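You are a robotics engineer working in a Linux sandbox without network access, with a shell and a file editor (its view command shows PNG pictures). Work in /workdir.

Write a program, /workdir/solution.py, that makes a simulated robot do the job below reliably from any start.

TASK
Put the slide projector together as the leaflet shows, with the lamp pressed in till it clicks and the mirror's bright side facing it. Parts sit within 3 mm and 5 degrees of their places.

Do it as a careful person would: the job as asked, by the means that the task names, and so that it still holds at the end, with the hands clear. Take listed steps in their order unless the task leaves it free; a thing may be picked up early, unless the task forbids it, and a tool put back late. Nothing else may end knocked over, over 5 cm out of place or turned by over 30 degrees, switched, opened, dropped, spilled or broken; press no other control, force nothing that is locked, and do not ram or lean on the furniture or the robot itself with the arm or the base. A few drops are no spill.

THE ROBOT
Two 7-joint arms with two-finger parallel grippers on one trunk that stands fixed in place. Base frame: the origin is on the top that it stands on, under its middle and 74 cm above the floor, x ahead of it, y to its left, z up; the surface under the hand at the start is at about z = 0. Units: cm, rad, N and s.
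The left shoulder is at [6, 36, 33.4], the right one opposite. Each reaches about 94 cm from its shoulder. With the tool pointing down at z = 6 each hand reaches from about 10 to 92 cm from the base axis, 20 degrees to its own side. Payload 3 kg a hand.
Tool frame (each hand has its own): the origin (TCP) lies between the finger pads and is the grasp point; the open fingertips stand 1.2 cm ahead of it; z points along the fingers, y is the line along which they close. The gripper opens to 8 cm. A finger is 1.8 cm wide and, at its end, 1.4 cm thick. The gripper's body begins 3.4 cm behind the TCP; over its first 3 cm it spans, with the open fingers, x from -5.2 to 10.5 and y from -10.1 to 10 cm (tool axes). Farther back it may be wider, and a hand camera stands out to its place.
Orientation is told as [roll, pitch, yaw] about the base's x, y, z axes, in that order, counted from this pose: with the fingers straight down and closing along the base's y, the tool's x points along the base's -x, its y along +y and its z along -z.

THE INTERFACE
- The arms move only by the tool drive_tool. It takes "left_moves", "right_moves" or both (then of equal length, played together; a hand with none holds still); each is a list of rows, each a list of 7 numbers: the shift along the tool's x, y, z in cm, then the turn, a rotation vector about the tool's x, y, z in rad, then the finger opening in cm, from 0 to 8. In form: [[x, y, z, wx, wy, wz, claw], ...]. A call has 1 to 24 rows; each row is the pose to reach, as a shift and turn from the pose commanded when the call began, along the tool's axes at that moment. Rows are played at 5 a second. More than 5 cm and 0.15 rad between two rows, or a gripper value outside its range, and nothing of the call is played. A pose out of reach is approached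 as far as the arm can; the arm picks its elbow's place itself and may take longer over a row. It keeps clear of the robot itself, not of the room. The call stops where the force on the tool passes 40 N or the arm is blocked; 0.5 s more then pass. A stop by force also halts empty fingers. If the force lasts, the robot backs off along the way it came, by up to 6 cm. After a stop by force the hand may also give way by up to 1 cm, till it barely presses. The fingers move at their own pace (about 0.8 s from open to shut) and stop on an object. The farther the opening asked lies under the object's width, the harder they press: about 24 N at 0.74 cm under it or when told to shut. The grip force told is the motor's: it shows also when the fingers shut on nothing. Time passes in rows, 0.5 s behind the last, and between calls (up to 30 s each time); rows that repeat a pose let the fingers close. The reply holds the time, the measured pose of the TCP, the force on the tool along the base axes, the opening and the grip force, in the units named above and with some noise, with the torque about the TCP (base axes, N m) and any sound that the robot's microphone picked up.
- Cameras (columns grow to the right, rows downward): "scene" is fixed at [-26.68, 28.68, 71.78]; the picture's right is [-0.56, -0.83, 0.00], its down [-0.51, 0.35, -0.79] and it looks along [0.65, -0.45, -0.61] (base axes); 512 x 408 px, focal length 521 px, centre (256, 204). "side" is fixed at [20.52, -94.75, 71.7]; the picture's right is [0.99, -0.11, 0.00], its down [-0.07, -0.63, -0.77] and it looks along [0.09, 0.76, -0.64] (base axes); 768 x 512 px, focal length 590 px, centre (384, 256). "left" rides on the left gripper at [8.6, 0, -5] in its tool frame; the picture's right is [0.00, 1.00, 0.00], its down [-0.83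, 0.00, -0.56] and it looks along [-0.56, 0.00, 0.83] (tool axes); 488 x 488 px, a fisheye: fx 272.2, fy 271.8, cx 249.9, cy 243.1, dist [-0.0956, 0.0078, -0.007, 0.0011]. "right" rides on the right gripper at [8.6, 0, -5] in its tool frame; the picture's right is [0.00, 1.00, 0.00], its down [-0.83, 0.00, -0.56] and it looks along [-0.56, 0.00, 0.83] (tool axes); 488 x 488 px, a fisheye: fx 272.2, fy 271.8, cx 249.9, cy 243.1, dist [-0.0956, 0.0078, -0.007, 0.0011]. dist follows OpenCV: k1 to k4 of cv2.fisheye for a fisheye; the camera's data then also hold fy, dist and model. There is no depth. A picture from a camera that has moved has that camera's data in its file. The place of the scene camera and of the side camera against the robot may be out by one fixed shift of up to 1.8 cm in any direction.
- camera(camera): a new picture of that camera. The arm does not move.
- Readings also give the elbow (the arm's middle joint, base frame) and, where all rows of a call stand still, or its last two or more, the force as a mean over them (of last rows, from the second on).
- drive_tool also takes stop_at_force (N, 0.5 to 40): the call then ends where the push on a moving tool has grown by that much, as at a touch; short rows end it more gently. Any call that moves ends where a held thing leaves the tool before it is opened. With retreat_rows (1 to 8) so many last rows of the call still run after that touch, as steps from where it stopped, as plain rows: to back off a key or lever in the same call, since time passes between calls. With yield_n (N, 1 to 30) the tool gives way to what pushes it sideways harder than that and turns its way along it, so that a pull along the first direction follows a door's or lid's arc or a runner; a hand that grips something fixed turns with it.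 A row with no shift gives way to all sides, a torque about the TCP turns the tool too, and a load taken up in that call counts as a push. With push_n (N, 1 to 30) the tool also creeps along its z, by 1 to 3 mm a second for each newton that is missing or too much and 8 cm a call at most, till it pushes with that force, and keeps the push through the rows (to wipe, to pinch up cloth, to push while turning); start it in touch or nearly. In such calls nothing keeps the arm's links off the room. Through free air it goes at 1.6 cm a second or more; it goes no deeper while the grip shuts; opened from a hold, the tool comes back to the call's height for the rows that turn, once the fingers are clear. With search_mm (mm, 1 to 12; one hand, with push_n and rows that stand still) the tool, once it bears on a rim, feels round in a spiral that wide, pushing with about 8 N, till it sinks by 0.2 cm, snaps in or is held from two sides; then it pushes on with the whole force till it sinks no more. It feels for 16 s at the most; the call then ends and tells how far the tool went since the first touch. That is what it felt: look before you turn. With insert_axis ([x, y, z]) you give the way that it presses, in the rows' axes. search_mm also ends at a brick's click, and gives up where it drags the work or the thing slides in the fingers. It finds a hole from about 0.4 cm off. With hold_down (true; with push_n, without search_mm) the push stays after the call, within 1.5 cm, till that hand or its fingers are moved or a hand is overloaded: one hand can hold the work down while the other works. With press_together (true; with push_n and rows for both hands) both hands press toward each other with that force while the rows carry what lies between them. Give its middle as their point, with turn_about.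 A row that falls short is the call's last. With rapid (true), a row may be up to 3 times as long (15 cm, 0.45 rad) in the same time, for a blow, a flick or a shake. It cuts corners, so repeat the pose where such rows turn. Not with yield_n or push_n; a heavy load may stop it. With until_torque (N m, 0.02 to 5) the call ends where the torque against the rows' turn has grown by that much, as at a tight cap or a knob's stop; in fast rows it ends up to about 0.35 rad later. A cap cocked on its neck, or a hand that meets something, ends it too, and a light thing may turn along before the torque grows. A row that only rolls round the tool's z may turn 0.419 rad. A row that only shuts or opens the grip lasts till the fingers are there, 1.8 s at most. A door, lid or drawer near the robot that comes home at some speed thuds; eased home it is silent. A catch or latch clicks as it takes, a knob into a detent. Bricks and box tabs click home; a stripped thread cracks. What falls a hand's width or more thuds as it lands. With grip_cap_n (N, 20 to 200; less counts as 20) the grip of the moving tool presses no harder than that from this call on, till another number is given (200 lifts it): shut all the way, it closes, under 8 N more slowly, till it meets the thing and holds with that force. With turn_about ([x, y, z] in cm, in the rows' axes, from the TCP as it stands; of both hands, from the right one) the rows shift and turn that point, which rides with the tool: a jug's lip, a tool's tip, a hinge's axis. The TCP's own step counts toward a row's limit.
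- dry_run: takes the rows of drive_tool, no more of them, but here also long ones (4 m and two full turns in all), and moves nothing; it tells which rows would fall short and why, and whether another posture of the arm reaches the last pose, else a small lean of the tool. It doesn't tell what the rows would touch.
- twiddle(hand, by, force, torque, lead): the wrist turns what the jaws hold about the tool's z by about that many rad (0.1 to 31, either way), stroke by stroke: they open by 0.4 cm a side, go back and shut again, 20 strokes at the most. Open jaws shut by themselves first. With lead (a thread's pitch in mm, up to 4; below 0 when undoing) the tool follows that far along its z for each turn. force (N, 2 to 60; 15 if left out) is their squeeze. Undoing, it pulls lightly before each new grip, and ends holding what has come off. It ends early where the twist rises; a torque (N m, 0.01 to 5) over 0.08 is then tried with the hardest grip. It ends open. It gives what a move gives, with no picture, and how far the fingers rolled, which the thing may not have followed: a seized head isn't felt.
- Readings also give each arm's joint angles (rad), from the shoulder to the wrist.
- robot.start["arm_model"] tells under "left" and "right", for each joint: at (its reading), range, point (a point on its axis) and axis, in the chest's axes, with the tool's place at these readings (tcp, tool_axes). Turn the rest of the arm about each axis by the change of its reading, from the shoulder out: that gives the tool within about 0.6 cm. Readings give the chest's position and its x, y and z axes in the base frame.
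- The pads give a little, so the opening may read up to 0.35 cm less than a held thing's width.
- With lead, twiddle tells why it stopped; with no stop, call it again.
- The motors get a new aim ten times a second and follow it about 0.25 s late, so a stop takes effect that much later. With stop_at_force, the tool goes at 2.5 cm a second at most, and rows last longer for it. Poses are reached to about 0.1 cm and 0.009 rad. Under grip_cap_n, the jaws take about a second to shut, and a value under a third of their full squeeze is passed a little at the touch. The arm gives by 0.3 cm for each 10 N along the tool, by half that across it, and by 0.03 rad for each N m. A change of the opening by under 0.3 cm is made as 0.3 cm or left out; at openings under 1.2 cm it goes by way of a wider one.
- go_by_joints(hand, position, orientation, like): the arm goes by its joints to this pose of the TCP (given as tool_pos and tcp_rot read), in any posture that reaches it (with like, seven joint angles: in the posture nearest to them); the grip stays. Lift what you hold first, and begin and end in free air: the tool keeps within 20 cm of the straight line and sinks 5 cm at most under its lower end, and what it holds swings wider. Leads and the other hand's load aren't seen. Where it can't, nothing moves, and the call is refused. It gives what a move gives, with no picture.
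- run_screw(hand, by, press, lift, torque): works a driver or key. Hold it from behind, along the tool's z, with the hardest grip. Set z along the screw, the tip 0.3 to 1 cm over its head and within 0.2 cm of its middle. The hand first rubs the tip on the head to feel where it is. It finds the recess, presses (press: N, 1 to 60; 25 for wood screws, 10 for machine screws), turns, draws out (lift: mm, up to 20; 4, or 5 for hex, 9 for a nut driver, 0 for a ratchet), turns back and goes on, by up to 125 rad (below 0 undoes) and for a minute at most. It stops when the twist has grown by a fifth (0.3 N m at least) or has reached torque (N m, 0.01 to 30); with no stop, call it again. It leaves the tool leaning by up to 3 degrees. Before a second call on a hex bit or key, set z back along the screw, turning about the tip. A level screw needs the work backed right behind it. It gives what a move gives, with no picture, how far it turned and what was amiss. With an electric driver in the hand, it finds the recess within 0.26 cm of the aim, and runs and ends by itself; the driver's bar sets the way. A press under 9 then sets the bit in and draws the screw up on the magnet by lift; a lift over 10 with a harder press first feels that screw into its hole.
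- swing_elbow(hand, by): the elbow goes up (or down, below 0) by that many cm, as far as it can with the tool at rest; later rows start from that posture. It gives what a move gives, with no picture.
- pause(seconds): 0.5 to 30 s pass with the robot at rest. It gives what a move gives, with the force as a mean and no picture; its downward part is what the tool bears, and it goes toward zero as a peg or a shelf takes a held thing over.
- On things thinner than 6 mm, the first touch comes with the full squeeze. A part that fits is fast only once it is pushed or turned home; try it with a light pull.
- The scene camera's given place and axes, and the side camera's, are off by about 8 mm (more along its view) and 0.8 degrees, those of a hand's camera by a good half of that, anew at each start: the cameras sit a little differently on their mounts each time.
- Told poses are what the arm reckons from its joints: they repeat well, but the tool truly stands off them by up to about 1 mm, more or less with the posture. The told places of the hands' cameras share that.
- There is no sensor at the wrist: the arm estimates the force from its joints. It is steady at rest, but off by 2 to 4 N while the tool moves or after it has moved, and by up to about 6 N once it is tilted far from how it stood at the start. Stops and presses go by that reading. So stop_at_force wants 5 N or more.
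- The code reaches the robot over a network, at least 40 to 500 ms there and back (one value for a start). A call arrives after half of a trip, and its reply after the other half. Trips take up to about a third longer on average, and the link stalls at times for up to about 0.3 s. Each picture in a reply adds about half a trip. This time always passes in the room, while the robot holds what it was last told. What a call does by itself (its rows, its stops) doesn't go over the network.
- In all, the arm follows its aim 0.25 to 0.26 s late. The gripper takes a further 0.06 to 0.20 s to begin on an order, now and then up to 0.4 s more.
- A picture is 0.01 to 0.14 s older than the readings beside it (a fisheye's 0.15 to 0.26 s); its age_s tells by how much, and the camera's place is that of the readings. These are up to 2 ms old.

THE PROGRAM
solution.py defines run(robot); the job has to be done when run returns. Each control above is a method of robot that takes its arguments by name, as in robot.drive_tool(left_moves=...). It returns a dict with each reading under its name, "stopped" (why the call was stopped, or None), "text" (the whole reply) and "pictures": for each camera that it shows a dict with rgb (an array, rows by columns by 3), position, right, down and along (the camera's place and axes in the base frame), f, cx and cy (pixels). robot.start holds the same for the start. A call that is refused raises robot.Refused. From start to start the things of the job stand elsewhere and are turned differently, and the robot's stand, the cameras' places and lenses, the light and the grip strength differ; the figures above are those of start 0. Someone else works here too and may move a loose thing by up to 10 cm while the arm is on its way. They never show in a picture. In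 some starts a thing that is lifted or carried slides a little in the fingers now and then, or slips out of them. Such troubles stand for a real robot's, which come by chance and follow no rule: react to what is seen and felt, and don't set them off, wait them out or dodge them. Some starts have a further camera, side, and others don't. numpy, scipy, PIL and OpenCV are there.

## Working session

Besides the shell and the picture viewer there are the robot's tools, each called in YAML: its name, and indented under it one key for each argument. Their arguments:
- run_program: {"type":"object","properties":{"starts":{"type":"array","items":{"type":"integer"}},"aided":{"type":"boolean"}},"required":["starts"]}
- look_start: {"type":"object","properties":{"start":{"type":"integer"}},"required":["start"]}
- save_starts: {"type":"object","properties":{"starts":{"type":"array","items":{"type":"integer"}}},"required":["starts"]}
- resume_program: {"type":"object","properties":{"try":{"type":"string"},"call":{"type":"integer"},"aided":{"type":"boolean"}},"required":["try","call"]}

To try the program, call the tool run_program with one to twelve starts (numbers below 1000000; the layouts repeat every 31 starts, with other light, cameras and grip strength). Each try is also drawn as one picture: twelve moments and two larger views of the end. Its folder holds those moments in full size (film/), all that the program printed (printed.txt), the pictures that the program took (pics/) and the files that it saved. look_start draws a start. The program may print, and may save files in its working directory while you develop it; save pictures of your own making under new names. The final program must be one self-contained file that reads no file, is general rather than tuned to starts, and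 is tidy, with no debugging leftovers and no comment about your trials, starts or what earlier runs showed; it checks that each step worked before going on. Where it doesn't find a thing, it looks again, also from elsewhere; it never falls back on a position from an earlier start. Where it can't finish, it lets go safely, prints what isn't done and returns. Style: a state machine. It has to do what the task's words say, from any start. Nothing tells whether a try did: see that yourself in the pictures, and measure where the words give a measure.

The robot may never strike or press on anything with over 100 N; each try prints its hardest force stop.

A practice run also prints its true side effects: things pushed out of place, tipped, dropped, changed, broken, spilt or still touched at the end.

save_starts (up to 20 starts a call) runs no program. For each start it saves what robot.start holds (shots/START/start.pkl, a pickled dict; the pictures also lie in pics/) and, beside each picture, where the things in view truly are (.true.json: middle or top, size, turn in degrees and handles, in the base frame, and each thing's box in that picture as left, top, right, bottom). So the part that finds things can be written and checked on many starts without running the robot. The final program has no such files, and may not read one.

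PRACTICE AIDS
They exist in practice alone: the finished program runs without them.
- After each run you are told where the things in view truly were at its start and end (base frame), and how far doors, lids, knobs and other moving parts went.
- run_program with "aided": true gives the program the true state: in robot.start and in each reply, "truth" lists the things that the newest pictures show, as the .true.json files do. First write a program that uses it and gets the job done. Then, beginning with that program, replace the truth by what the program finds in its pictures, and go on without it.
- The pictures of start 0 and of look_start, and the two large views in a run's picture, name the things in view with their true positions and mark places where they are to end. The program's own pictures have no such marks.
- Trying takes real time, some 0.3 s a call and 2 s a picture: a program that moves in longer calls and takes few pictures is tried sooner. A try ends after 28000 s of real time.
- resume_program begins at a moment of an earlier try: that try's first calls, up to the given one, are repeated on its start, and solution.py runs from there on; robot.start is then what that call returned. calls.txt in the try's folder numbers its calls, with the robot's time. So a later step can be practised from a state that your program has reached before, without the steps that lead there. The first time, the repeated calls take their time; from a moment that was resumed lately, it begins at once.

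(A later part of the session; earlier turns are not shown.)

```bash
cd /workdir && ls && wc -l src/*.py && cat src/00_head.py src/10_kin.py
```

```text
ba.py
base.py
c1.py
c2.py
c3.py
c4.py
c5.py
cal0_left.npy
cal0_left2.npy
cal0_right.npy
cam.py
data.py
dev.py
exp1.py
exp2.py
exp3.py
exp4.py
expbase.py
fit.pkl
fitlab.py
kin0.py
lib.py
ls_true.py
mk.sh
mounts.pkl
o0.txt
o1.txt
p1.py
pics
runs
sheet.py
shots
solution.py
src
start0
t1.py
t2.py
t3.py
t4.py
t5.py
t6.py
t7.py
t8.py
tints.pkl
tp.py
view
  158 src/00_head.py
  122 src/10_kin.py
  344 src/20_vision.py
  157 src/25_things.py
  210 src/30_arm.py
   95 src/35_plan.py
 1086 total
"""Assemble the slide projector with two 7-joint arms (units: cm, rad, N)."""
import collections
import dataclasses
import heapq
import itertools
import math

import cv2
import numpy as np
from scipy import ndimage
from scipy.spatial.transform import Rotation

EX, EY, EZ = np.eye(3)


# --------------------------------------------------------------------------
# Geometry: poses are 4 x 4 matrices in the base frame
# --------------------------------------------------------------------------

def unit(v):
    v = np.asarray(v, float)
    return v / (np.linalg.norm(v, axis=-1, keepdims=True) + 1e-12)


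def pose(position=(0, 0, 0), rotation=None):
    T = np.eye(4)
    T[:3, 3] = position
    if rotation is not None:
        T[:3, :3] = rotation
    return T


def shift(x=0.0, y=0.0, z=0.0):
    return pose((x, y, z))


def turn(axis, angle):
    return pose(rotation=Rotation.from_rotvec(unit(axis) * angle).as_matrix())


def twist(x):
    """Pose from a shift and a rotation vector."""
    return pose(x[:3], Rotation.from_rotvec(x[3:6]).as_matrix())


def untwist(T):
    return np.r_[T[:3, 3], Rotation.from_matrix(T[:3, :3]).as_rotvec()]


def inv(T):
    return pose(-T[:3, 3] @ T[:3, :3], T[:3, :3].T)


def apply(T, points):
    return np.asarray(points, float) @ T[:3, :3].T + T[:3, 3]


def frame(position, z, x_hint):
    """Pose with this z axis, and its x axis as near to x_hint as can be."""
    z = unit(z)
    y = unit(np.cross(z, x_hint))
    return pose(position, np.column_stack([np.cross(y, z), y, z]))


def between(A, B, s):
    """The pose at fraction s of the straight way from A to B."""
    return A @ twist(s * untwist(inv(A) @ B))


def gap(A, B):
    """Distance and angle between two poses."""
    x = untwist(inv(A) @ B)
    return np.linalg.norm(x[:3]), np.linalg.norm(x[3:])


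def heading(v):
    return math.atan2(v[1], v[0])


def flat(x, y, z, yaw):
    return shift(x, y, z) @ turn(EZ, yaw)


def boxes(*spans):
    """Boxes from (x0, x1, y0, y1, z0, z1): their poses and their half sizes."""
    spans = np.array(spans, float).reshape(-1, 3, 2)
    return (np.array([pose(c) for c in spans.mean(2)]).reshape(-1, 4, 4),
            np.abs(spans[..., 1] - spans[..., 0]) / 2)


def moved(T, solid):
    return T @ solid[0], solid[1]


def joined(solids):
    solids = [boxes()] + list(solids)
    return np.concatenate([s[0] for s in solids]), np.concatenate([s[1] for s in solids])


def in_frames(points, frames):
    """Each point in each of the frames."""
    axes = frames[:, :3, :3]
    local = points @ axes.transpose(1, 0, 2).reshape(3, -1) - np.einsum('bi,bij->bj', frames[:, :3, 3], axes).ravel()
    return local.reshape(*points.shape[:-1], len(frames), 3)


def point_gaps(points, solid):
    """Distance of each point from the nearest box, negative inside."""
    d = np.abs(in_frames(points, solid[0])) - solid[1]
    return (np.linalg.norm(np.maximum(d, 0), axis=-1) + np.minimum(d.max(-1), 0)).min(-1)


def box_gaps(poses, solid, obstacles, far=4.0):
    """Least gap (up to far) between a solid at each pose and the obstacles."""
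    A = poses[:, None] @ solid[0]
    B, half_b = obstacles
    local = in_frames(A[..., :3, 3], B)
    rough = np.linalg.norm(np.maximum(np.abs(local) - half_b, 0), axis=-1)
    n, a, b = np.nonzero(rough - np.linalg.norm(solid[1], axis=1)[:, None] < far)
    gaps = np.full(len(poses), far)
    if len(n):
        R = B[b, :3, :3].transpose(0, 2, 1) @ A[n, a, :3, :3]
        t, ha, hb, size = local[n, a, b], solid[1][a], half_b[b], np.abs(R)
        best = np.maximum(
            (np.abs(t) - hb - np.einsum('kij,kj->ki', size, ha)).max(1),
            (np.abs(np.einsum('ki,kij->kj', t, R)) - ha - np.einsum('ki,kij->kj', hb, size)).max(1))
        for i, j in itertools.product(range(3), repeat=2):
            i1, i2, j1, j2 = (i + 1) % 3, (i + 2) % 3, (j + 1) % 3, (j + 2) % 3
            apart = (np.abs(t[:, i2] * R[:, i1, j] - t[:, i1] * R[:, i2, j])
                     - hb[:, i1] * size[:, i2, j] - hb[:, i2] * size[:, i1, j]
                     - ha[:, j1] * size[:, i, j2] - ha[:, j2] * size[:, i, j1])
            length = np.hypot(R[:, i1, j], R[:, i2, j])
            best = np.maximum(best, np.where(length > 0.02, apart / (length + 1e-9), -np.inf))
        np.minimum.at(gaps, n, best)
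    return gaps


def cheapest(options, weigh, estimate, patience):
    """The (cost, result) of least cost among (cost, item) options, or None.

    weigh(item) gives (further cost, result) or None; estimate(item) is a quick guess at that
    further cost. Once there is a result, only so many more items are weighed.
    """
    queue = [(cost, k, cost, item, False) for k, (cost, item) in enumerate(options) if cost < math.inf]
    heapq.heapify(queue)
    best = None
    while queue and patience > 0 and queue[0][0] < (best[0] if best else math.inf):
        _, k, cost, item, estimated = heapq.heappop(queue)
        if not estimated:
            heapq.heappush(queue, (cost + estimate(item), k, cost, item, True))
            continue
        outcome = weigh(item)
        if outcome and (best is None or cost + outcome[0] < best[0]):
            best = cost + outcome[0], outcome[1]
        patience -= best is not None
    return best


# --------------------------------------------------------------------------
# The robot's body
# --------------------------------------------------------------------------

TOOL_DOWN = pose(rotation=np.diag([-1.0, 1.0, -1.0]))
HAND_CAMERA = frame((8.6, 0, -5), (-0.5603, 0, 0.8283), EY)

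# Per joint: link length, offset along the joint, twist (modified Denavit-Hartenberg).
LINKS = [(0, 0, 0), (0, 0, -90), (0, 31.6, 90), (8.25, 0, 90), (-8.25, 38.4, -90), (0, 0, 90), (8.8, 20.7, 90)]
JOINT_ZERO = np.array([0, 0, 0, 0, 0, math.pi, math.pi])

# Balls that cover the arm: link, centre in the link's frame, radius.
ARM_BALLS = np.array([
    (0, 0, -7, 0, 6.2), (0, 0, -3, -5, 6.2), (0, 0, 0, -12, 6.2), (0, 0, 0, -18, 6.2),
    (1, 0, 0, 7, 6.2), (1, 0, -6, 3, 6.2), (1, 0, -12, 0, 6.2), (1, 0, -18, 0, 6.2),
    (2, 1, 1, -7, 6.2), (2, 8.25, 5.5, 0, 6), (3, 0, 0, 5.5, 6), (3, -7, 6, 1, 6),
    (3, -8.25, 11, 0, 6), (4, 0, 0, -22, 6), (4, 0, 5, -17, 4.5), (4, 0, 8, -12, 3.6),
    (4, 0, 9, -7, 3.6), (4, 0, 8, 0, 5.2), (4, 0, 3, 0, 5.2), (5, 0, 0, 0.5, 5.2),
    (5, 8.8, 3.5, 0, 5), (5, 8.8, -1.5, 0, 5), (6, 0, 0, -14, 4.8)])


def hand_solid(opening):
    """The gripper in the tool frame: fingertips, fingers, body, brackets and camera."""
    w = opening / 2
    fingers = [(-0.9, 0.9, s * w, s * (w + 1.45), -0.9, 1.2) for s in (-1, 1)]
    fingers += [(-1.05, 1.05, s * (w + 0.5), s * (w + 2.0), -1.9, -0.9) for s in (-1, 1)]
    fingers += [(-1.1, 1.1, s * (w + 1.0), s * (w + 2.65), -3.4, -1.9) for s in (-1, 1)]
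    body = boxes((-2.1, 2.1, -10.2, 10.2, -7, -3.4), (-3.2, 3.2, -10.4, 10.2, -12.5, -7),
                 (-5.3, -2, -1.9, 1.9, -8.2, -4.3), (3, 8.5, -1, 1, -10, -6),
                 (-4.4, 4.4, -4.4, 9.2, -16, -11.5))
    camera = moved(HAND_CAMERA, boxes((-2, 2, -1.8, 1.8, -3, 0.5)))
    return joined([boxes(*fingers), body, camera])


class Chain:
    """Kinematics of one arm; the methods take stacks of joint vectors."""

    def __init__(self, side, start):
        model = start['arm_model'][side]
        mirror = -1 if side == 'left' else 1
        self.sign = np.array([mirror, 1, mirror, -1, mirror, -1, mirror])
        self.shoulder = np.add(start['chest position'], model['point'][0])
        self.low, self.high = np.array(model['range']).T

    def links(self, q):
        angles = np.asarray(q, float) * self.sign + JOINT_ZERO
        T, frames = pose(self.shoulder), []
        for k, (a, d, alpha) in enumerate(LINKS):
            spin = np.tile(np.eye(4), angles.shape[:-1] + (1, 1))
            spin[..., 0, 0] = spin[..., 1, 1] = np.cos(angles[..., k])
            spin[..., 1, 0] = np.sin(angles[..., k])
            spin[..., 0, 1] = -spin[..., 1, 0]
            ca, sa = math.cos(math.radians(alpha)), math.sin(math.radians(alpha))
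            T = T @ np.array([[1, 0, 0, a], [0, ca, -sa, -sa * d], [0, sa, ca, ca * d], [0, 0, 0, 1]]) @ spin
            frames.append(T)
        return np.stack(frames, -3)

    def tool(self, q):
        return self.links(q)[..., 6, :, :]

    def balls(self, q):
        F = self.links(q)[..., ARM_BALLS[:, 0].astype(int), :, :]
        return np.einsum('...bij,bj->...bi', F[..., :3, :3], ARM_BALLS[:, 1:4]) + F[..., :3, 3]

    def slack(self, q):
        """How far the joints are from their limits."""
        return np.minimum(q - self.low, self.high - q).min(-1)

    def postures(self, T, samples=200):
        """Joint vectors that reach the tool pose, sampled along the last joint."""
        last = np.linspace(self.low[6] + 0.1, self.high[6] - 0.1, samples)
        angle = np.tile(last * self.sign[6] + math.pi, 2)[:, None]
        branch = np.repeat([1.0, -1.0], samples)[:, None]
        x, y, z, p = T[:3].T
        x6 = np.cos(angle) * x - np.sin(angle) * y
        z6 = np.sin(angle) * x + np.cos(angle) * y
        back = self.shoulder - (p - 20.7 * z - 8.8 * x6)
        span = np.linalg.norm(back, axis=1, keepdims=True)
        upper, fore = math.hypot(31.6, 8.25), math.hypot(38.4, 8.25)
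        with np.errstate(invalid='ignore'):
            inner = np.arccos((upper ** 2 + fore ** 2 - span ** 2) / (2 * upper * fore))
            lean = np.arccos((fore ** 2 + span ** 2 - upper ** 2) / (2 * fore * span)) + math.atan2(8.25, 38.4)
            a, b = (back * x6).sum(1, keepdims=True), -(back @ z)[:, None]
            sixth = np.arctan2(a, b) + branch * np.arccos(-span * np.cos(lean) / np.hypot(a, b))
        fourth = math.pi + math.atan2(8.25, 31.6) + math.atan2(8.25, 38.4) - inner
        z5 = np.sin(sixth) * x6 - np.cos(sixth) * z
        z4 = unit(np.cross(back, z5))
        x4 = np.cross(z5, z4)
        fifth = np.arctan2((z6 * x4).sum(1), (z6 * z4).sum(1))
        x3 = np.cos(fourth) * x4 + np.sin(fourth) * z5
        z3 = np.cos(fourth) * z5 - np.sin(fourth) * x4
        found = []
        for s in (1, -1):
            first = np.arctan2(s * z3[:, 1], s * z3[:, 0])
            z2 = np.stack([-np.sin(first), np.cos(first), 0 * first], 1)
            third = np.arctan2((z2 * x3).sum(1), -(z2 * z4).sum(1))
            found.append(np.column_stack([first, s * np.arccos(np.clip(z3[:, 2], -1, 1)), third,
                                          -fourth, fifth, sixth, angle]))
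        q = (np.concatenate(found) - JOINT_ZERO) * self.sign
        middle = (self.low + self.high) / 2
        q = (q[np.isfinite(q).all(1)] - middle + math.pi) % math.tau - math.pi + middle
        return q[self.slack(q) > 0]

    def follow(self, q, poses):
        """Joint vectors along the tool's straight way through the poses, with the least joint motion."""
        path, begin = [], self.tool(q)
        for end in poses:
            distance, angle = gap(begin, end)
            count = max(1, math.ceil(max(distance / 1.5, angle / 0.1)))
            for k in range(1, count + 1):
                goal = between(begin, end, k / count)
                for _ in range(2):
                    F = self.links(q)
                    axes = F[:, :3, 2] * self.sign[:, None]
                    J = np.vstack([np.cross(axes, F[6, :3, 3] - F[:, :3, 3]).T / 30, axes.T])
                    error = np.r_[(goal - F[6])[:3, 3] / 30, untwist(goal @ inv(F[6]))[3:]]
                    q = q + J.T @ np.linalg.solve(J @ J.T + 1e-4 * np.eye(6), error)
                path.append(q)
            begin = end
        return np.array(path) if gap(self.tool(q), begin)[0] < 0.1 else None
```

```bash
cd /workdir && cat src/20_vision.py
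```

```text
# --------------------------------------------------------------------------
# Seeing: coloured shapes are matched to the pictures of the hand cameras
# --------------------------------------------------------------------------

# Mean and spread of redness, yellowness and brightness (all logarithmic), against the table's wood.
COLOURS = {
    'table': ((0.005, 0.02, -0.15), (0.022, 0.05, 0.4)),
    'board': ((-0.05, -0.055, 0.05), (0.016, 0.04, 0.4)),
    'cream': ((-0.075, -0.19, 0.2), (0.02, 0.05, 0.35)),
    'brass': ((-0.25, 0.6, -0.45), (0.1, 0.28, 0.45)),
    'grey': ((-0.05, -0.32, 0.05), (0.035, 0.055, 0.4)),
    'black': ((-0.015, -0.29, -1.05), (0.04, 0.1, 0.4)),
    'red': ((0.75, -0.08, -0.55), (0.2, 0.12, 0.45)),
    'green': ((-0.65, 0.06, -0.5), (0.22, 0.09, 0.4)),
    'blue': ((-0.03, -0.8, -0.6), (0.08, 0.13, 0.4)),
}
ANY = len(COLOURS)
WOOD = (0.1, 0.44, 4.65)


def block(colour, x0, x1, y0, y1, z0, z1, bevel=0.0):
    corners = lambda b, z: [(x0 + b, y0 + b, z), (x1 - b, y0 + b, z), (x1 - b, y1 - b, z), (x0 + b, y1 - b, z)]
    return colour, np.array([corners(0, z0), corners(bevel, z1)], float)


def drum(colour, z0, z1, r0, r1=None, at=np.eye(4)):
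    angles = np.arange(20) * math.tau / 20
    ring = lambda r, z: np.column_stack([r * np.cos(angles), r * np.sin(angles), np.full(20, z)])
    return colour, apply(at, [ring(r0 * 1.006, z0), ring((r1 or r0) * 1.006, z1)])


class Hull:
    """Convex pieces, each bounded by planes, for casting rays at."""

    def __init__(self, normals, offsets, firsts):
        self.normals, self.offsets, self.firsts = normals, offsets, firsts

    @classmethod
    def around(cls, solid):
        frames, half = solid
        axes = frames[:, :3, :3].transpose(0, 2, 1)
        normals = np.concatenate([axes, -axes], 1)
        offsets = np.einsum('bij,bj->bi', normals, frames[:, :3, 3]) + np.tile(half, 2)
        return cls(normals.reshape(-1, 3), offsets.ravel(), np.arange(len(half)) * 6)

    def cast(self, eye, rays):
        """The distance to the first hit of each ray (inf for none) and the plane that is hit."""
        slope = rays @ self.normals.T
        reach = (self.offsets - self.normals @ eye) / np.where(np.abs(slope) < 1e-9, 1e-9, slope)
        entering = np.where(slope < -1e-9, reach, -np.inf)
        enter = np.maximum.reduceat(entering, self.firsts, axis=1)
        leave = np.minimum.reduceat(np.where(slope < -1e-9, np.inf, reach), self.firsts, axis=1)
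        depth = np.where((enter < leave) & (enter > 0), enter, np.inf).min(1)
        return depth, (entering == depth[:, None]).argmax(1)


class Shape(Hull):
    """What a thing looks like: coloured pieces, with sample points on their faces and edges."""

    def __init__(self, *pieces, step=0.35):
        normals, offsets, firsts, colours, triangles, edges = [], [], [], [], [], []
        for colour, (lower, upper) in pieces:
            first, n = len(normals), len(lower)
            firsts.append(first)
            faces = [np.array([lower[k], lower[(k + 1) % n], upper[(k + 1) % n], upper[k]]) for k in range(n)]
            for face in faces + [lower[::-1], upper]:
                triangles += [(len(normals), face[0], face[k], face[k + 1]) for k in range(1, len(face) - 1)]
                normals.append(unit(np.cross(face[1] - face[0], face[2] - face[1])))
                offsets.append(normals[-1] @ face[0])
                colours.append(list(COLOURS).index(colour) if colour else ANY)
            for k, (a, b, c, d) in enumerate(faces if colour else []):
                for p, q, other in ((a, b, n), (d, c, n + 1), (b, c, (k + 1) % n)):
                    count = max(1, round(np.linalg.norm(q - p) / step))
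                    edges += [(p + (q - p) * (i + 0.5) / count, unit(q - p), normals[first + k],
                               normals[first + other], [colours[-1]] * 3) for i in range(count)]
        super().__init__(np.array(normals), np.array(offsets), np.array(firsts))
        self.colours = np.array(colours)
        *self.edges, hues = np.array(edges).transpose(1, 0, 2)
        self.corners = np.concatenate([piece[1].reshape(-1, 3) for piece in pieces])
        self.spots = self.sprinkle(triangles)
        points, _, first, second = self.edges
        outward = unit(first + second)
        outermost = (outward @ self.corners.T).max(1) < (points * outward).sum(1) + 0.3
        pick = np.random.default_rng(0).permutation(np.flatnonzero(outermost))
        self.halo = (points + 1.8 * step * outward)[pick], first[pick], second[pick], hues[pick, 0].astype(int)

    def sprinkle(self, triangles, count=4000):
        """Points, normals and colours on the outer faces; small patches get more than their share."""
        random = np.random.default_rng(0)
        plane, a, b, c = (np.array(column) for column in zip(*triangles))
        area = np.linalg.norm(np.cross(b - a, c - a), axis=1)
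        weight = area / np.sqrt(np.bincount(self.colours[plane], area))[self.colours[plane]]
        pick = random.choice(len(area), count, p=weight / weight.sum())
        points = np.einsum('ni,inj->nj', random.dirichlet([1.6] * 3, count), np.array([a, b, c])[:, pick])
        plane = plane[pick]
        outside = (points + 0.02 * self.normals[plane]) @ self.normals.T - self.offsets
        keep = (np.maximum.reduceat(outside, self.firsts, axis=1).min(1) > 0) & (self.colours[plane] != ANY)
        return points[keep], self.normals[plane[keep]], self.colours[plane[keep]]


class View:
    """A fisheye picture from a hand's camera, with the colour of each pixel judged."""

    def __init__(self, arm, picture):
        self.arm, self.tool = arm, arm.tool
        left, _, right = np.linalg.svd(np.column_stack([picture[k] for k in ('right', 'down', 'along')]))
        self.told = pose(picture['position'], left @ right)
        self.focal = np.array([picture['f'], picture['fy']])
        self.centre = np.array([picture['cx'], picture['cy']])
        self.angles = np.linspace(0, 1.2, 300)
        self.radii = self.angles * np.polyval([*picture['dist'][::-1], 1], self.angles ** 2)
        self.rgb = picture['rgb'].astype(np.float32)
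        self.size = np.array(self.rgb.shape[1::-1])
        self.robot = Hull.around(arm.in_sight())
        self.judge_colours()

    def judge_colours(self):
        light = np.log(cv2.GaussianBlur(self.rgb, (0, 0), 0.7) + 3)
        tint = light @ np.array([[1, 0, 1 / 3], [-1.5, 1, 1 / 3], [0.5, -1, 1 / 3]], np.float32)
        wood = tint[(np.abs(tint - WOOD) < (0.06, 0.15, 1.1)).all(2)]
        if len(wood) > 5000:
            self.arm.wood = np.median(wood, axis=0)
        self.tint = tint - self.arm.wood
        odds = [(1 + (((self.tint - mean) / spread) ** 2).sum(2) / 6) ** -4.5 / np.prod(spread)
                for mean, spread in COLOURS.values()]
        odds = np.dstack(odds + [np.full(tint.shape[:2], 0.05)])
        self.chance = (odds / odds.sum(2, keepdims=True)).astype(np.float32)

    @property
    def pose(self):
        return self.told @ self.arm.mount

    def pixels(self, points):
        """Pixel places of points given in the camera's frame."""
        across = np.hypot(points[..., 0], points[..., 1]) + 1e-9
        radius = np.interp(np.arctan2(across, points[..., 2]), self.angles, self.radii)
        return points[..., :2] * (radius / across)[..., None] * self.focal + self.centre

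    def rays(self, pixels):
        """Directions of pixels in the camera's frame."""
        xy = (pixels - self.centre) / self.focal
        angle = np.interp(np.linalg.norm(xy, axis=-1), self.radii, self.angles)[..., None]
        return np.concatenate([unit(xy) * np.sin(angle), np.cos(angle)], -1)

    def shows(self, pixels):
        return (np.linalg.norm(pixels - self.centre, axis=-1) < 0.475 * self.size.min())

    def open_depth(self, pixels, others):
        """How far the pixels can see before the robot or another thing is in the way."""
        C = self.pose
        rays = self.rays(pixels) @ C[:3, :3].T
        depth = self.robot.cast(C[:3, 3], rays)[0]
        for thing in others:
            shape, into = thing.kind.shape, inv(thing.pose)
            eye, turned = apply(into, C[:3, 3]), rays @ into[:3, :3].T
            near = np.linalg.norm(np.cross(turned, eye), axis=1) < np.linalg.norm(shape.corners, axis=1).max()
            depth[near] = np.minimum(depth[near], shape.cast(eye, turned[near])[0])
        return np.where(self.shows(pixels), depth, 0)

    def depth_map(self, others, cell=6):
        grid = np.stack(np.meshgrid(*(np.arange(cell / 2, size + cell, cell) for size in self.size)), -1)
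        depth = self.open_depth(grid.reshape(-1, 2), others).reshape(grid.shape[:2])
        return np.repeat(np.repeat(depth, cell, 0), cell, 1)

    def likeness(self, shape, poses, count, depth):
        """For each pose: the shape's colour and all that is in sight, on its faces and just around it."""
        into = inv(self.pose) @ poses
        turned = into[:, :3, :3].transpose(0, 2, 1)
        sums = []
        for points, *normals, colours in ([part[:count] for part in group] for group in (shape.spots, shape.halo)):
            points = points @ turned + into[:, None, :3, 3]
            distance = np.linalg.norm(points, axis=-1)
            facing = [-np.einsum('nki,nki->nk', normal @ turned, points) / distance for normal in normals]
            weight = np.maximum(facing[0], 0) if len(facing) == 1 else facing[0] * facing[1] < 0.05
            x, y = np.moveaxis(np.clip(self.pixels(points) + 0.5, 0, self.size - 1).astype(int), -1, 0)
            weight = weight * (distance < depth[y, x] + 0.7)
            sums += [(weight * self.chance[y, x, colours]).sum(1), weight.sum(1)]
        return np.array(sums)

    def outline(self, shape, T, others):
        """The shape's edges in sight: points, their pixels, directions across, colours on both sides."""
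        into = inv(self.pose) @ T
        eye = inv(into)[:3, 3]
        points, along, first, second = shape.edges
        front = [((eye - points) * normal).sum(1) > 0 for normal in (first, second)]
        keep = (front[0] != front[1]) | front[0] & ((first * second).sum(1) < 0.9)
        points, along = points[keep], along[keep]
        distance = np.linalg.norm(points - eye, axis=1)
        pixels = self.pixels(apply(into, points))
        along = self.pixels(apply(into, points + 0.01 * along)) - pixels
        across = unit(along)[:, ::-1] * (1, -1)
        keep = shape.cast(eye, unit(points - eye))[0] > distance - 0.12
        keep &= np.linalg.norm(along, axis=1) * distance > 0.004 * self.focal[0]
        points, pixels, across, distance = points[keep], pixels[keep], across[keep], distance[keep]
        sides, keep = [], True
        for side in (-1, 1):
            depth, plane = shape.cast(eye, self.rays(pixels + 1.2 * side * across) @ into[:3, :3])
            sides.append((np.minimum(depth, 1e3), np.where(depth < 1e3, shape.colours[plane], -1), plane))
            keep &= self.open_depth(pixels + 2 * side * across, others) > distance - 0.5
        (depth_a, colour_a, plane_a), (depth_b, colour_b, plane_b) = sides
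        crease = (shape.normals[plane_a] * shape.normals[plane_b]).sum(1) < 0.3
        keep &= (colour_a != colour_b) | (np.abs(depth_a - depth_b) > 1) | crease & (depth_a < 1e3)
        keep &= (colour_a != ANY) & (colour_b != ANY)
        return points[keep], pixels[keep], across[keep], np.column_stack([colour_a, colour_b])[keep]

    def find_edges(self, pixels, across, colours, reach):
        """How far from each expected edge the likeliest real one lies, and how clear it is (0 to 1)."""
        steps = np.arange(-math.ceil(reach) - 3, math.ceil(reach) + 3.1, 0.5)
        line = pixels[:, None] + steps[:, None] * across[:, None]
        beside = across[:, None, ::-1] * (1, -1)
        profile = sum(cv2.remap(self.rgb, (line + k * beside).astype(np.float32), None, cv2.INTER_LINEAR)
                      for k in (-1.5, 0, 1.5)) / 3
        profile = profile @ np.array([[0.5, 2, 0], [0.5, -2, 2], [0.5, 0, -2]]) / (profile.mean((1, 2)) + 25)[:, None, None]
        change = np.linalg.norm(profile[:, 7:-3] - profile[:, 3:-7], axis=2)
        x, y = np.moveaxis(np.clip(line + 0.5, 0, self.size - 1).astype(int), -1, 0)
        fits = np.zeros_like(change)
        for side, colour in zip((1, -1), colours.T):
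            chance = ndimage.uniform_filter1d(self.chance[y, x, colour[:, None]], 3)
            fits = np.maximum(fits, side * (chance[:, :-10] - chance[:, 10:]) * (colour >= 0)[:, None])
        fits = np.where((colours[:, 0] == colours[:, 1])[:, None], 0.5, 0.25 + 0.75 * fits)
        clear = (fits * change / (change + 0.12))[:, 1:-1]
        before, peak, after, steps = change[:, :-2], change[:, 1:-1], change[:, 2:], steps[6:-6]
        clear *= (peak >= before) & (peak > after)
        best = np.arange(len(clear)), np.argmax(clear * np.exp(-0.7 * (steps / reach) ** 2), axis=1)
        lean = (after - before)[best] / ((2 * peak - before - after)[best] + 1e-9)
        return steps[best[1]] + 0.25 * np.clip(lean, -1, 1), clear[best]


def refine(shape, T, views, others, spread, about=None, reaches=(6, 4, 2.5, 1.5), calibrate=False):
    """Fit a pose to the edges in the views; return it and how well it fits (0 to 1).

    spread is how far it may be off in the frame `about`; with calibrate the camera's mount is fitted too.
    """
    about = pose(T[:3, 3]) if about is None else about
    arm, mount = views[0].arm, views[0].arm.mount
    spread = np.r_[spread, [0.4, 0.4, 1.0, 0.008, 0.008, 0.008] if calibrate else []]
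    x, quality = np.zeros(len(spread)), 0.0
    place = lambda x: about @ twist(x) @ inv(about) @ T
    for reach in reaches:
        marks = []
        for view in views:
            points, pixels, across, colours = view.outline(shape, place(x), others)
            if len(points) > 5:
                offset, clear = view.find_edges(pixels, across, colours, reach)
                marks.append((view, points, pixels + offset[:, None] * across, across, clear))
        if not marks:
            return T, 0.0

        def misses(x):
            result = []
            for view, points, found, across, _ in marks:
                camera = view.told @ mount @ twist(x[6:]) if calibrate else view.pose
                result.append(((view.pixels(apply(inv(camera) @ place(x), points)) - found) * across).sum(1))
            return np.concatenate(result)

        clear = np.concatenate([mark[4] for mark in marks])
        miss = misses(x)
        J = np.column_stack([misses(x + step) - miss for step in 1e-4 * np.eye(len(x))]) / 1e-4
        step = np.zeros(len(x))
        for tolerance in np.linspace(reach, 0.35 * reach, 6):
            weight = clear * min(1, 100 / len(clear)) / (1 + ((miss + J @ step) / tolerance) ** 2)
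            step = np.linalg.solve((J.T * weight) @ J + np.diag(spread ** -2.0),
                                   -(J.T * weight) @ miss - x / spread ** 2)
        x = x + step
        quality = np.mean(clear / (1 + (miss + J @ step) ** 4))
        if calibrate:
            arm.mount = mount @ twist(x[6:])
    return place(x), quality


class Matcher:
    """Rates poses of a shape by the colours that the views show there."""

    def __init__(self, shape, views, others):
        self.shape, self.views, self.others = shape, views, others
        self.depths = [view.depth_map(others) for view in views]
        self.random = np.random.default_rng(0)

    def rate(self, poses, count=120):
        rates = []
        for part in np.array_split(poses, 1 + len(poses) * count // 200000):
            right, faces, spilt, around = sum(view.likeness(self.shape, part, count, depth)
                                              for view, depth in zip(self.views, self.depths))
            rates.append(right / (faces + 0.03 * count) * (1 - 0.9 * (spilt + 0.01 * count) / (around + 0.02 * count)))
        return np.concatenate(rates)

    def near_colour(self, points, colour, radius):
        """Which points have that colour near them in each view that shows them."""
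        shown, near = 0, 0
        for view, depth in zip(self.views, self.depths):
            away = ndimage.distance_transform_edt(view.chance[..., list(COLOURS).index(colour)] < 0.6)
            local = apply(inv(view.pose), points)
            distance = np.linalg.norm(local, axis=1)
            x, y = np.clip(view.pixels(local), 0, view.size - 1).astype(int).T
            seen = distance < depth[y, x]
            shown, near = shown + seen, near + seen * (away[y, x] * distance < radius * view.focal[0])
        return near > 0.5 * shown

    def polish(self, T, spread, about=None, rounds=7):
        """Climb from a pose to a better one by ever smaller random steps; nothing sinks into the table."""
        about = pose(T[:3, 3]) if about is None else about
        x = np.zeros(6)
        for k in range(rounds):
            tries = x + self.random.normal(size=(90, 6)) * spread * 0.75 ** k
            poses = np.tile(np.eye(4), (len(tries), 1, 1))
            poses[:, :3, 3], poses[:, :3, :3] = tries[:, :3], Rotation.from_rotvec(tries[:, 3:]).as_matrix()
            poses = about @ poses @ inv(about) @ T
            sunk = -(poses[:, 2, :3] @ self.shape.corners.T).min(1) - poses[:, 2, 3]
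            rates = self.rate(poses) - 0.003 * ((tries / spread) ** 2).sum(1) - 0.3 * np.maximum(sunk - 0.1, 0)
            x = tries[np.argsort(-rates)[:9]].mean(0)
        return about @ twist(x) @ inv(about) @ T

    def settle(self, T, spread, about=None, reaches=(5, 3, 2, 1.5)):
        """Fit to the edges; return the pose and its merit from colours and edges together."""
        T, quality = refine(self.shape, T, self.views, self.others, spread, about, reaches)
        return T, math.sqrt(quality * self.rate(T[None], 400)[0])

    def search(self, kind, rests, area):
        """The best pose, and its merit, of a kind that rests somewhere in the area (x0, x1, y0, y1)."""
        step = 0.25 * kind.girth
        grid = np.stack(np.meshgrid(np.arange(*area[:2], step), np.arange(*area[2:], step), [0.0]), -1).reshape(-1, 3)
        poses = [np.zeros((0, 4, 4))]
        for rest in rests:
            rest = shift(z=0.8 * kind.play[0]) @ rest
            places = grid[self.near_colour(grid + rest[:3, 3], kind.colour, kind.span)]
            turned = np.array([turn(EZ, yaw) @ rest for yaw in np.arange(24) * math.tau / 24])
            poses.append(np.tile(turned, (len(places), 1, 1)))
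            poses[-1][:, :3, 3] += np.repeat(places, 24, axis=0)
        poses = np.concatenate(poses)
        if not len(poses):
            return None, 0.0
        poses = poses[np.argsort(-self.rate(poses, 30))[:1500]]
        poses = poses[np.argsort(-self.rate(poses))]
        found = []
        while len(poses) and len(found) < 6:
            T = self.polish(poses[0], np.array([step, step, *kind.play[:3], 0.2]))
            found.append((self.rate(T[None], 400)[0], T))
            alike = np.linalg.norm(poses[:, :3, 3] - poses[0, :3, 3], axis=1) < 2.5 * step
            poses = poses[~(alike & (poses[:, :3, kind.axis] @ poses[0, :3, kind.axis] > 0.8))]
        best = max(rate for rate, _ in found)
        return max((self.settle(T, [step, step, *kind.play, 0.2]) for rate, T in found if rate >= 0.8 * best),
                   key=lambda result: result[1])
```

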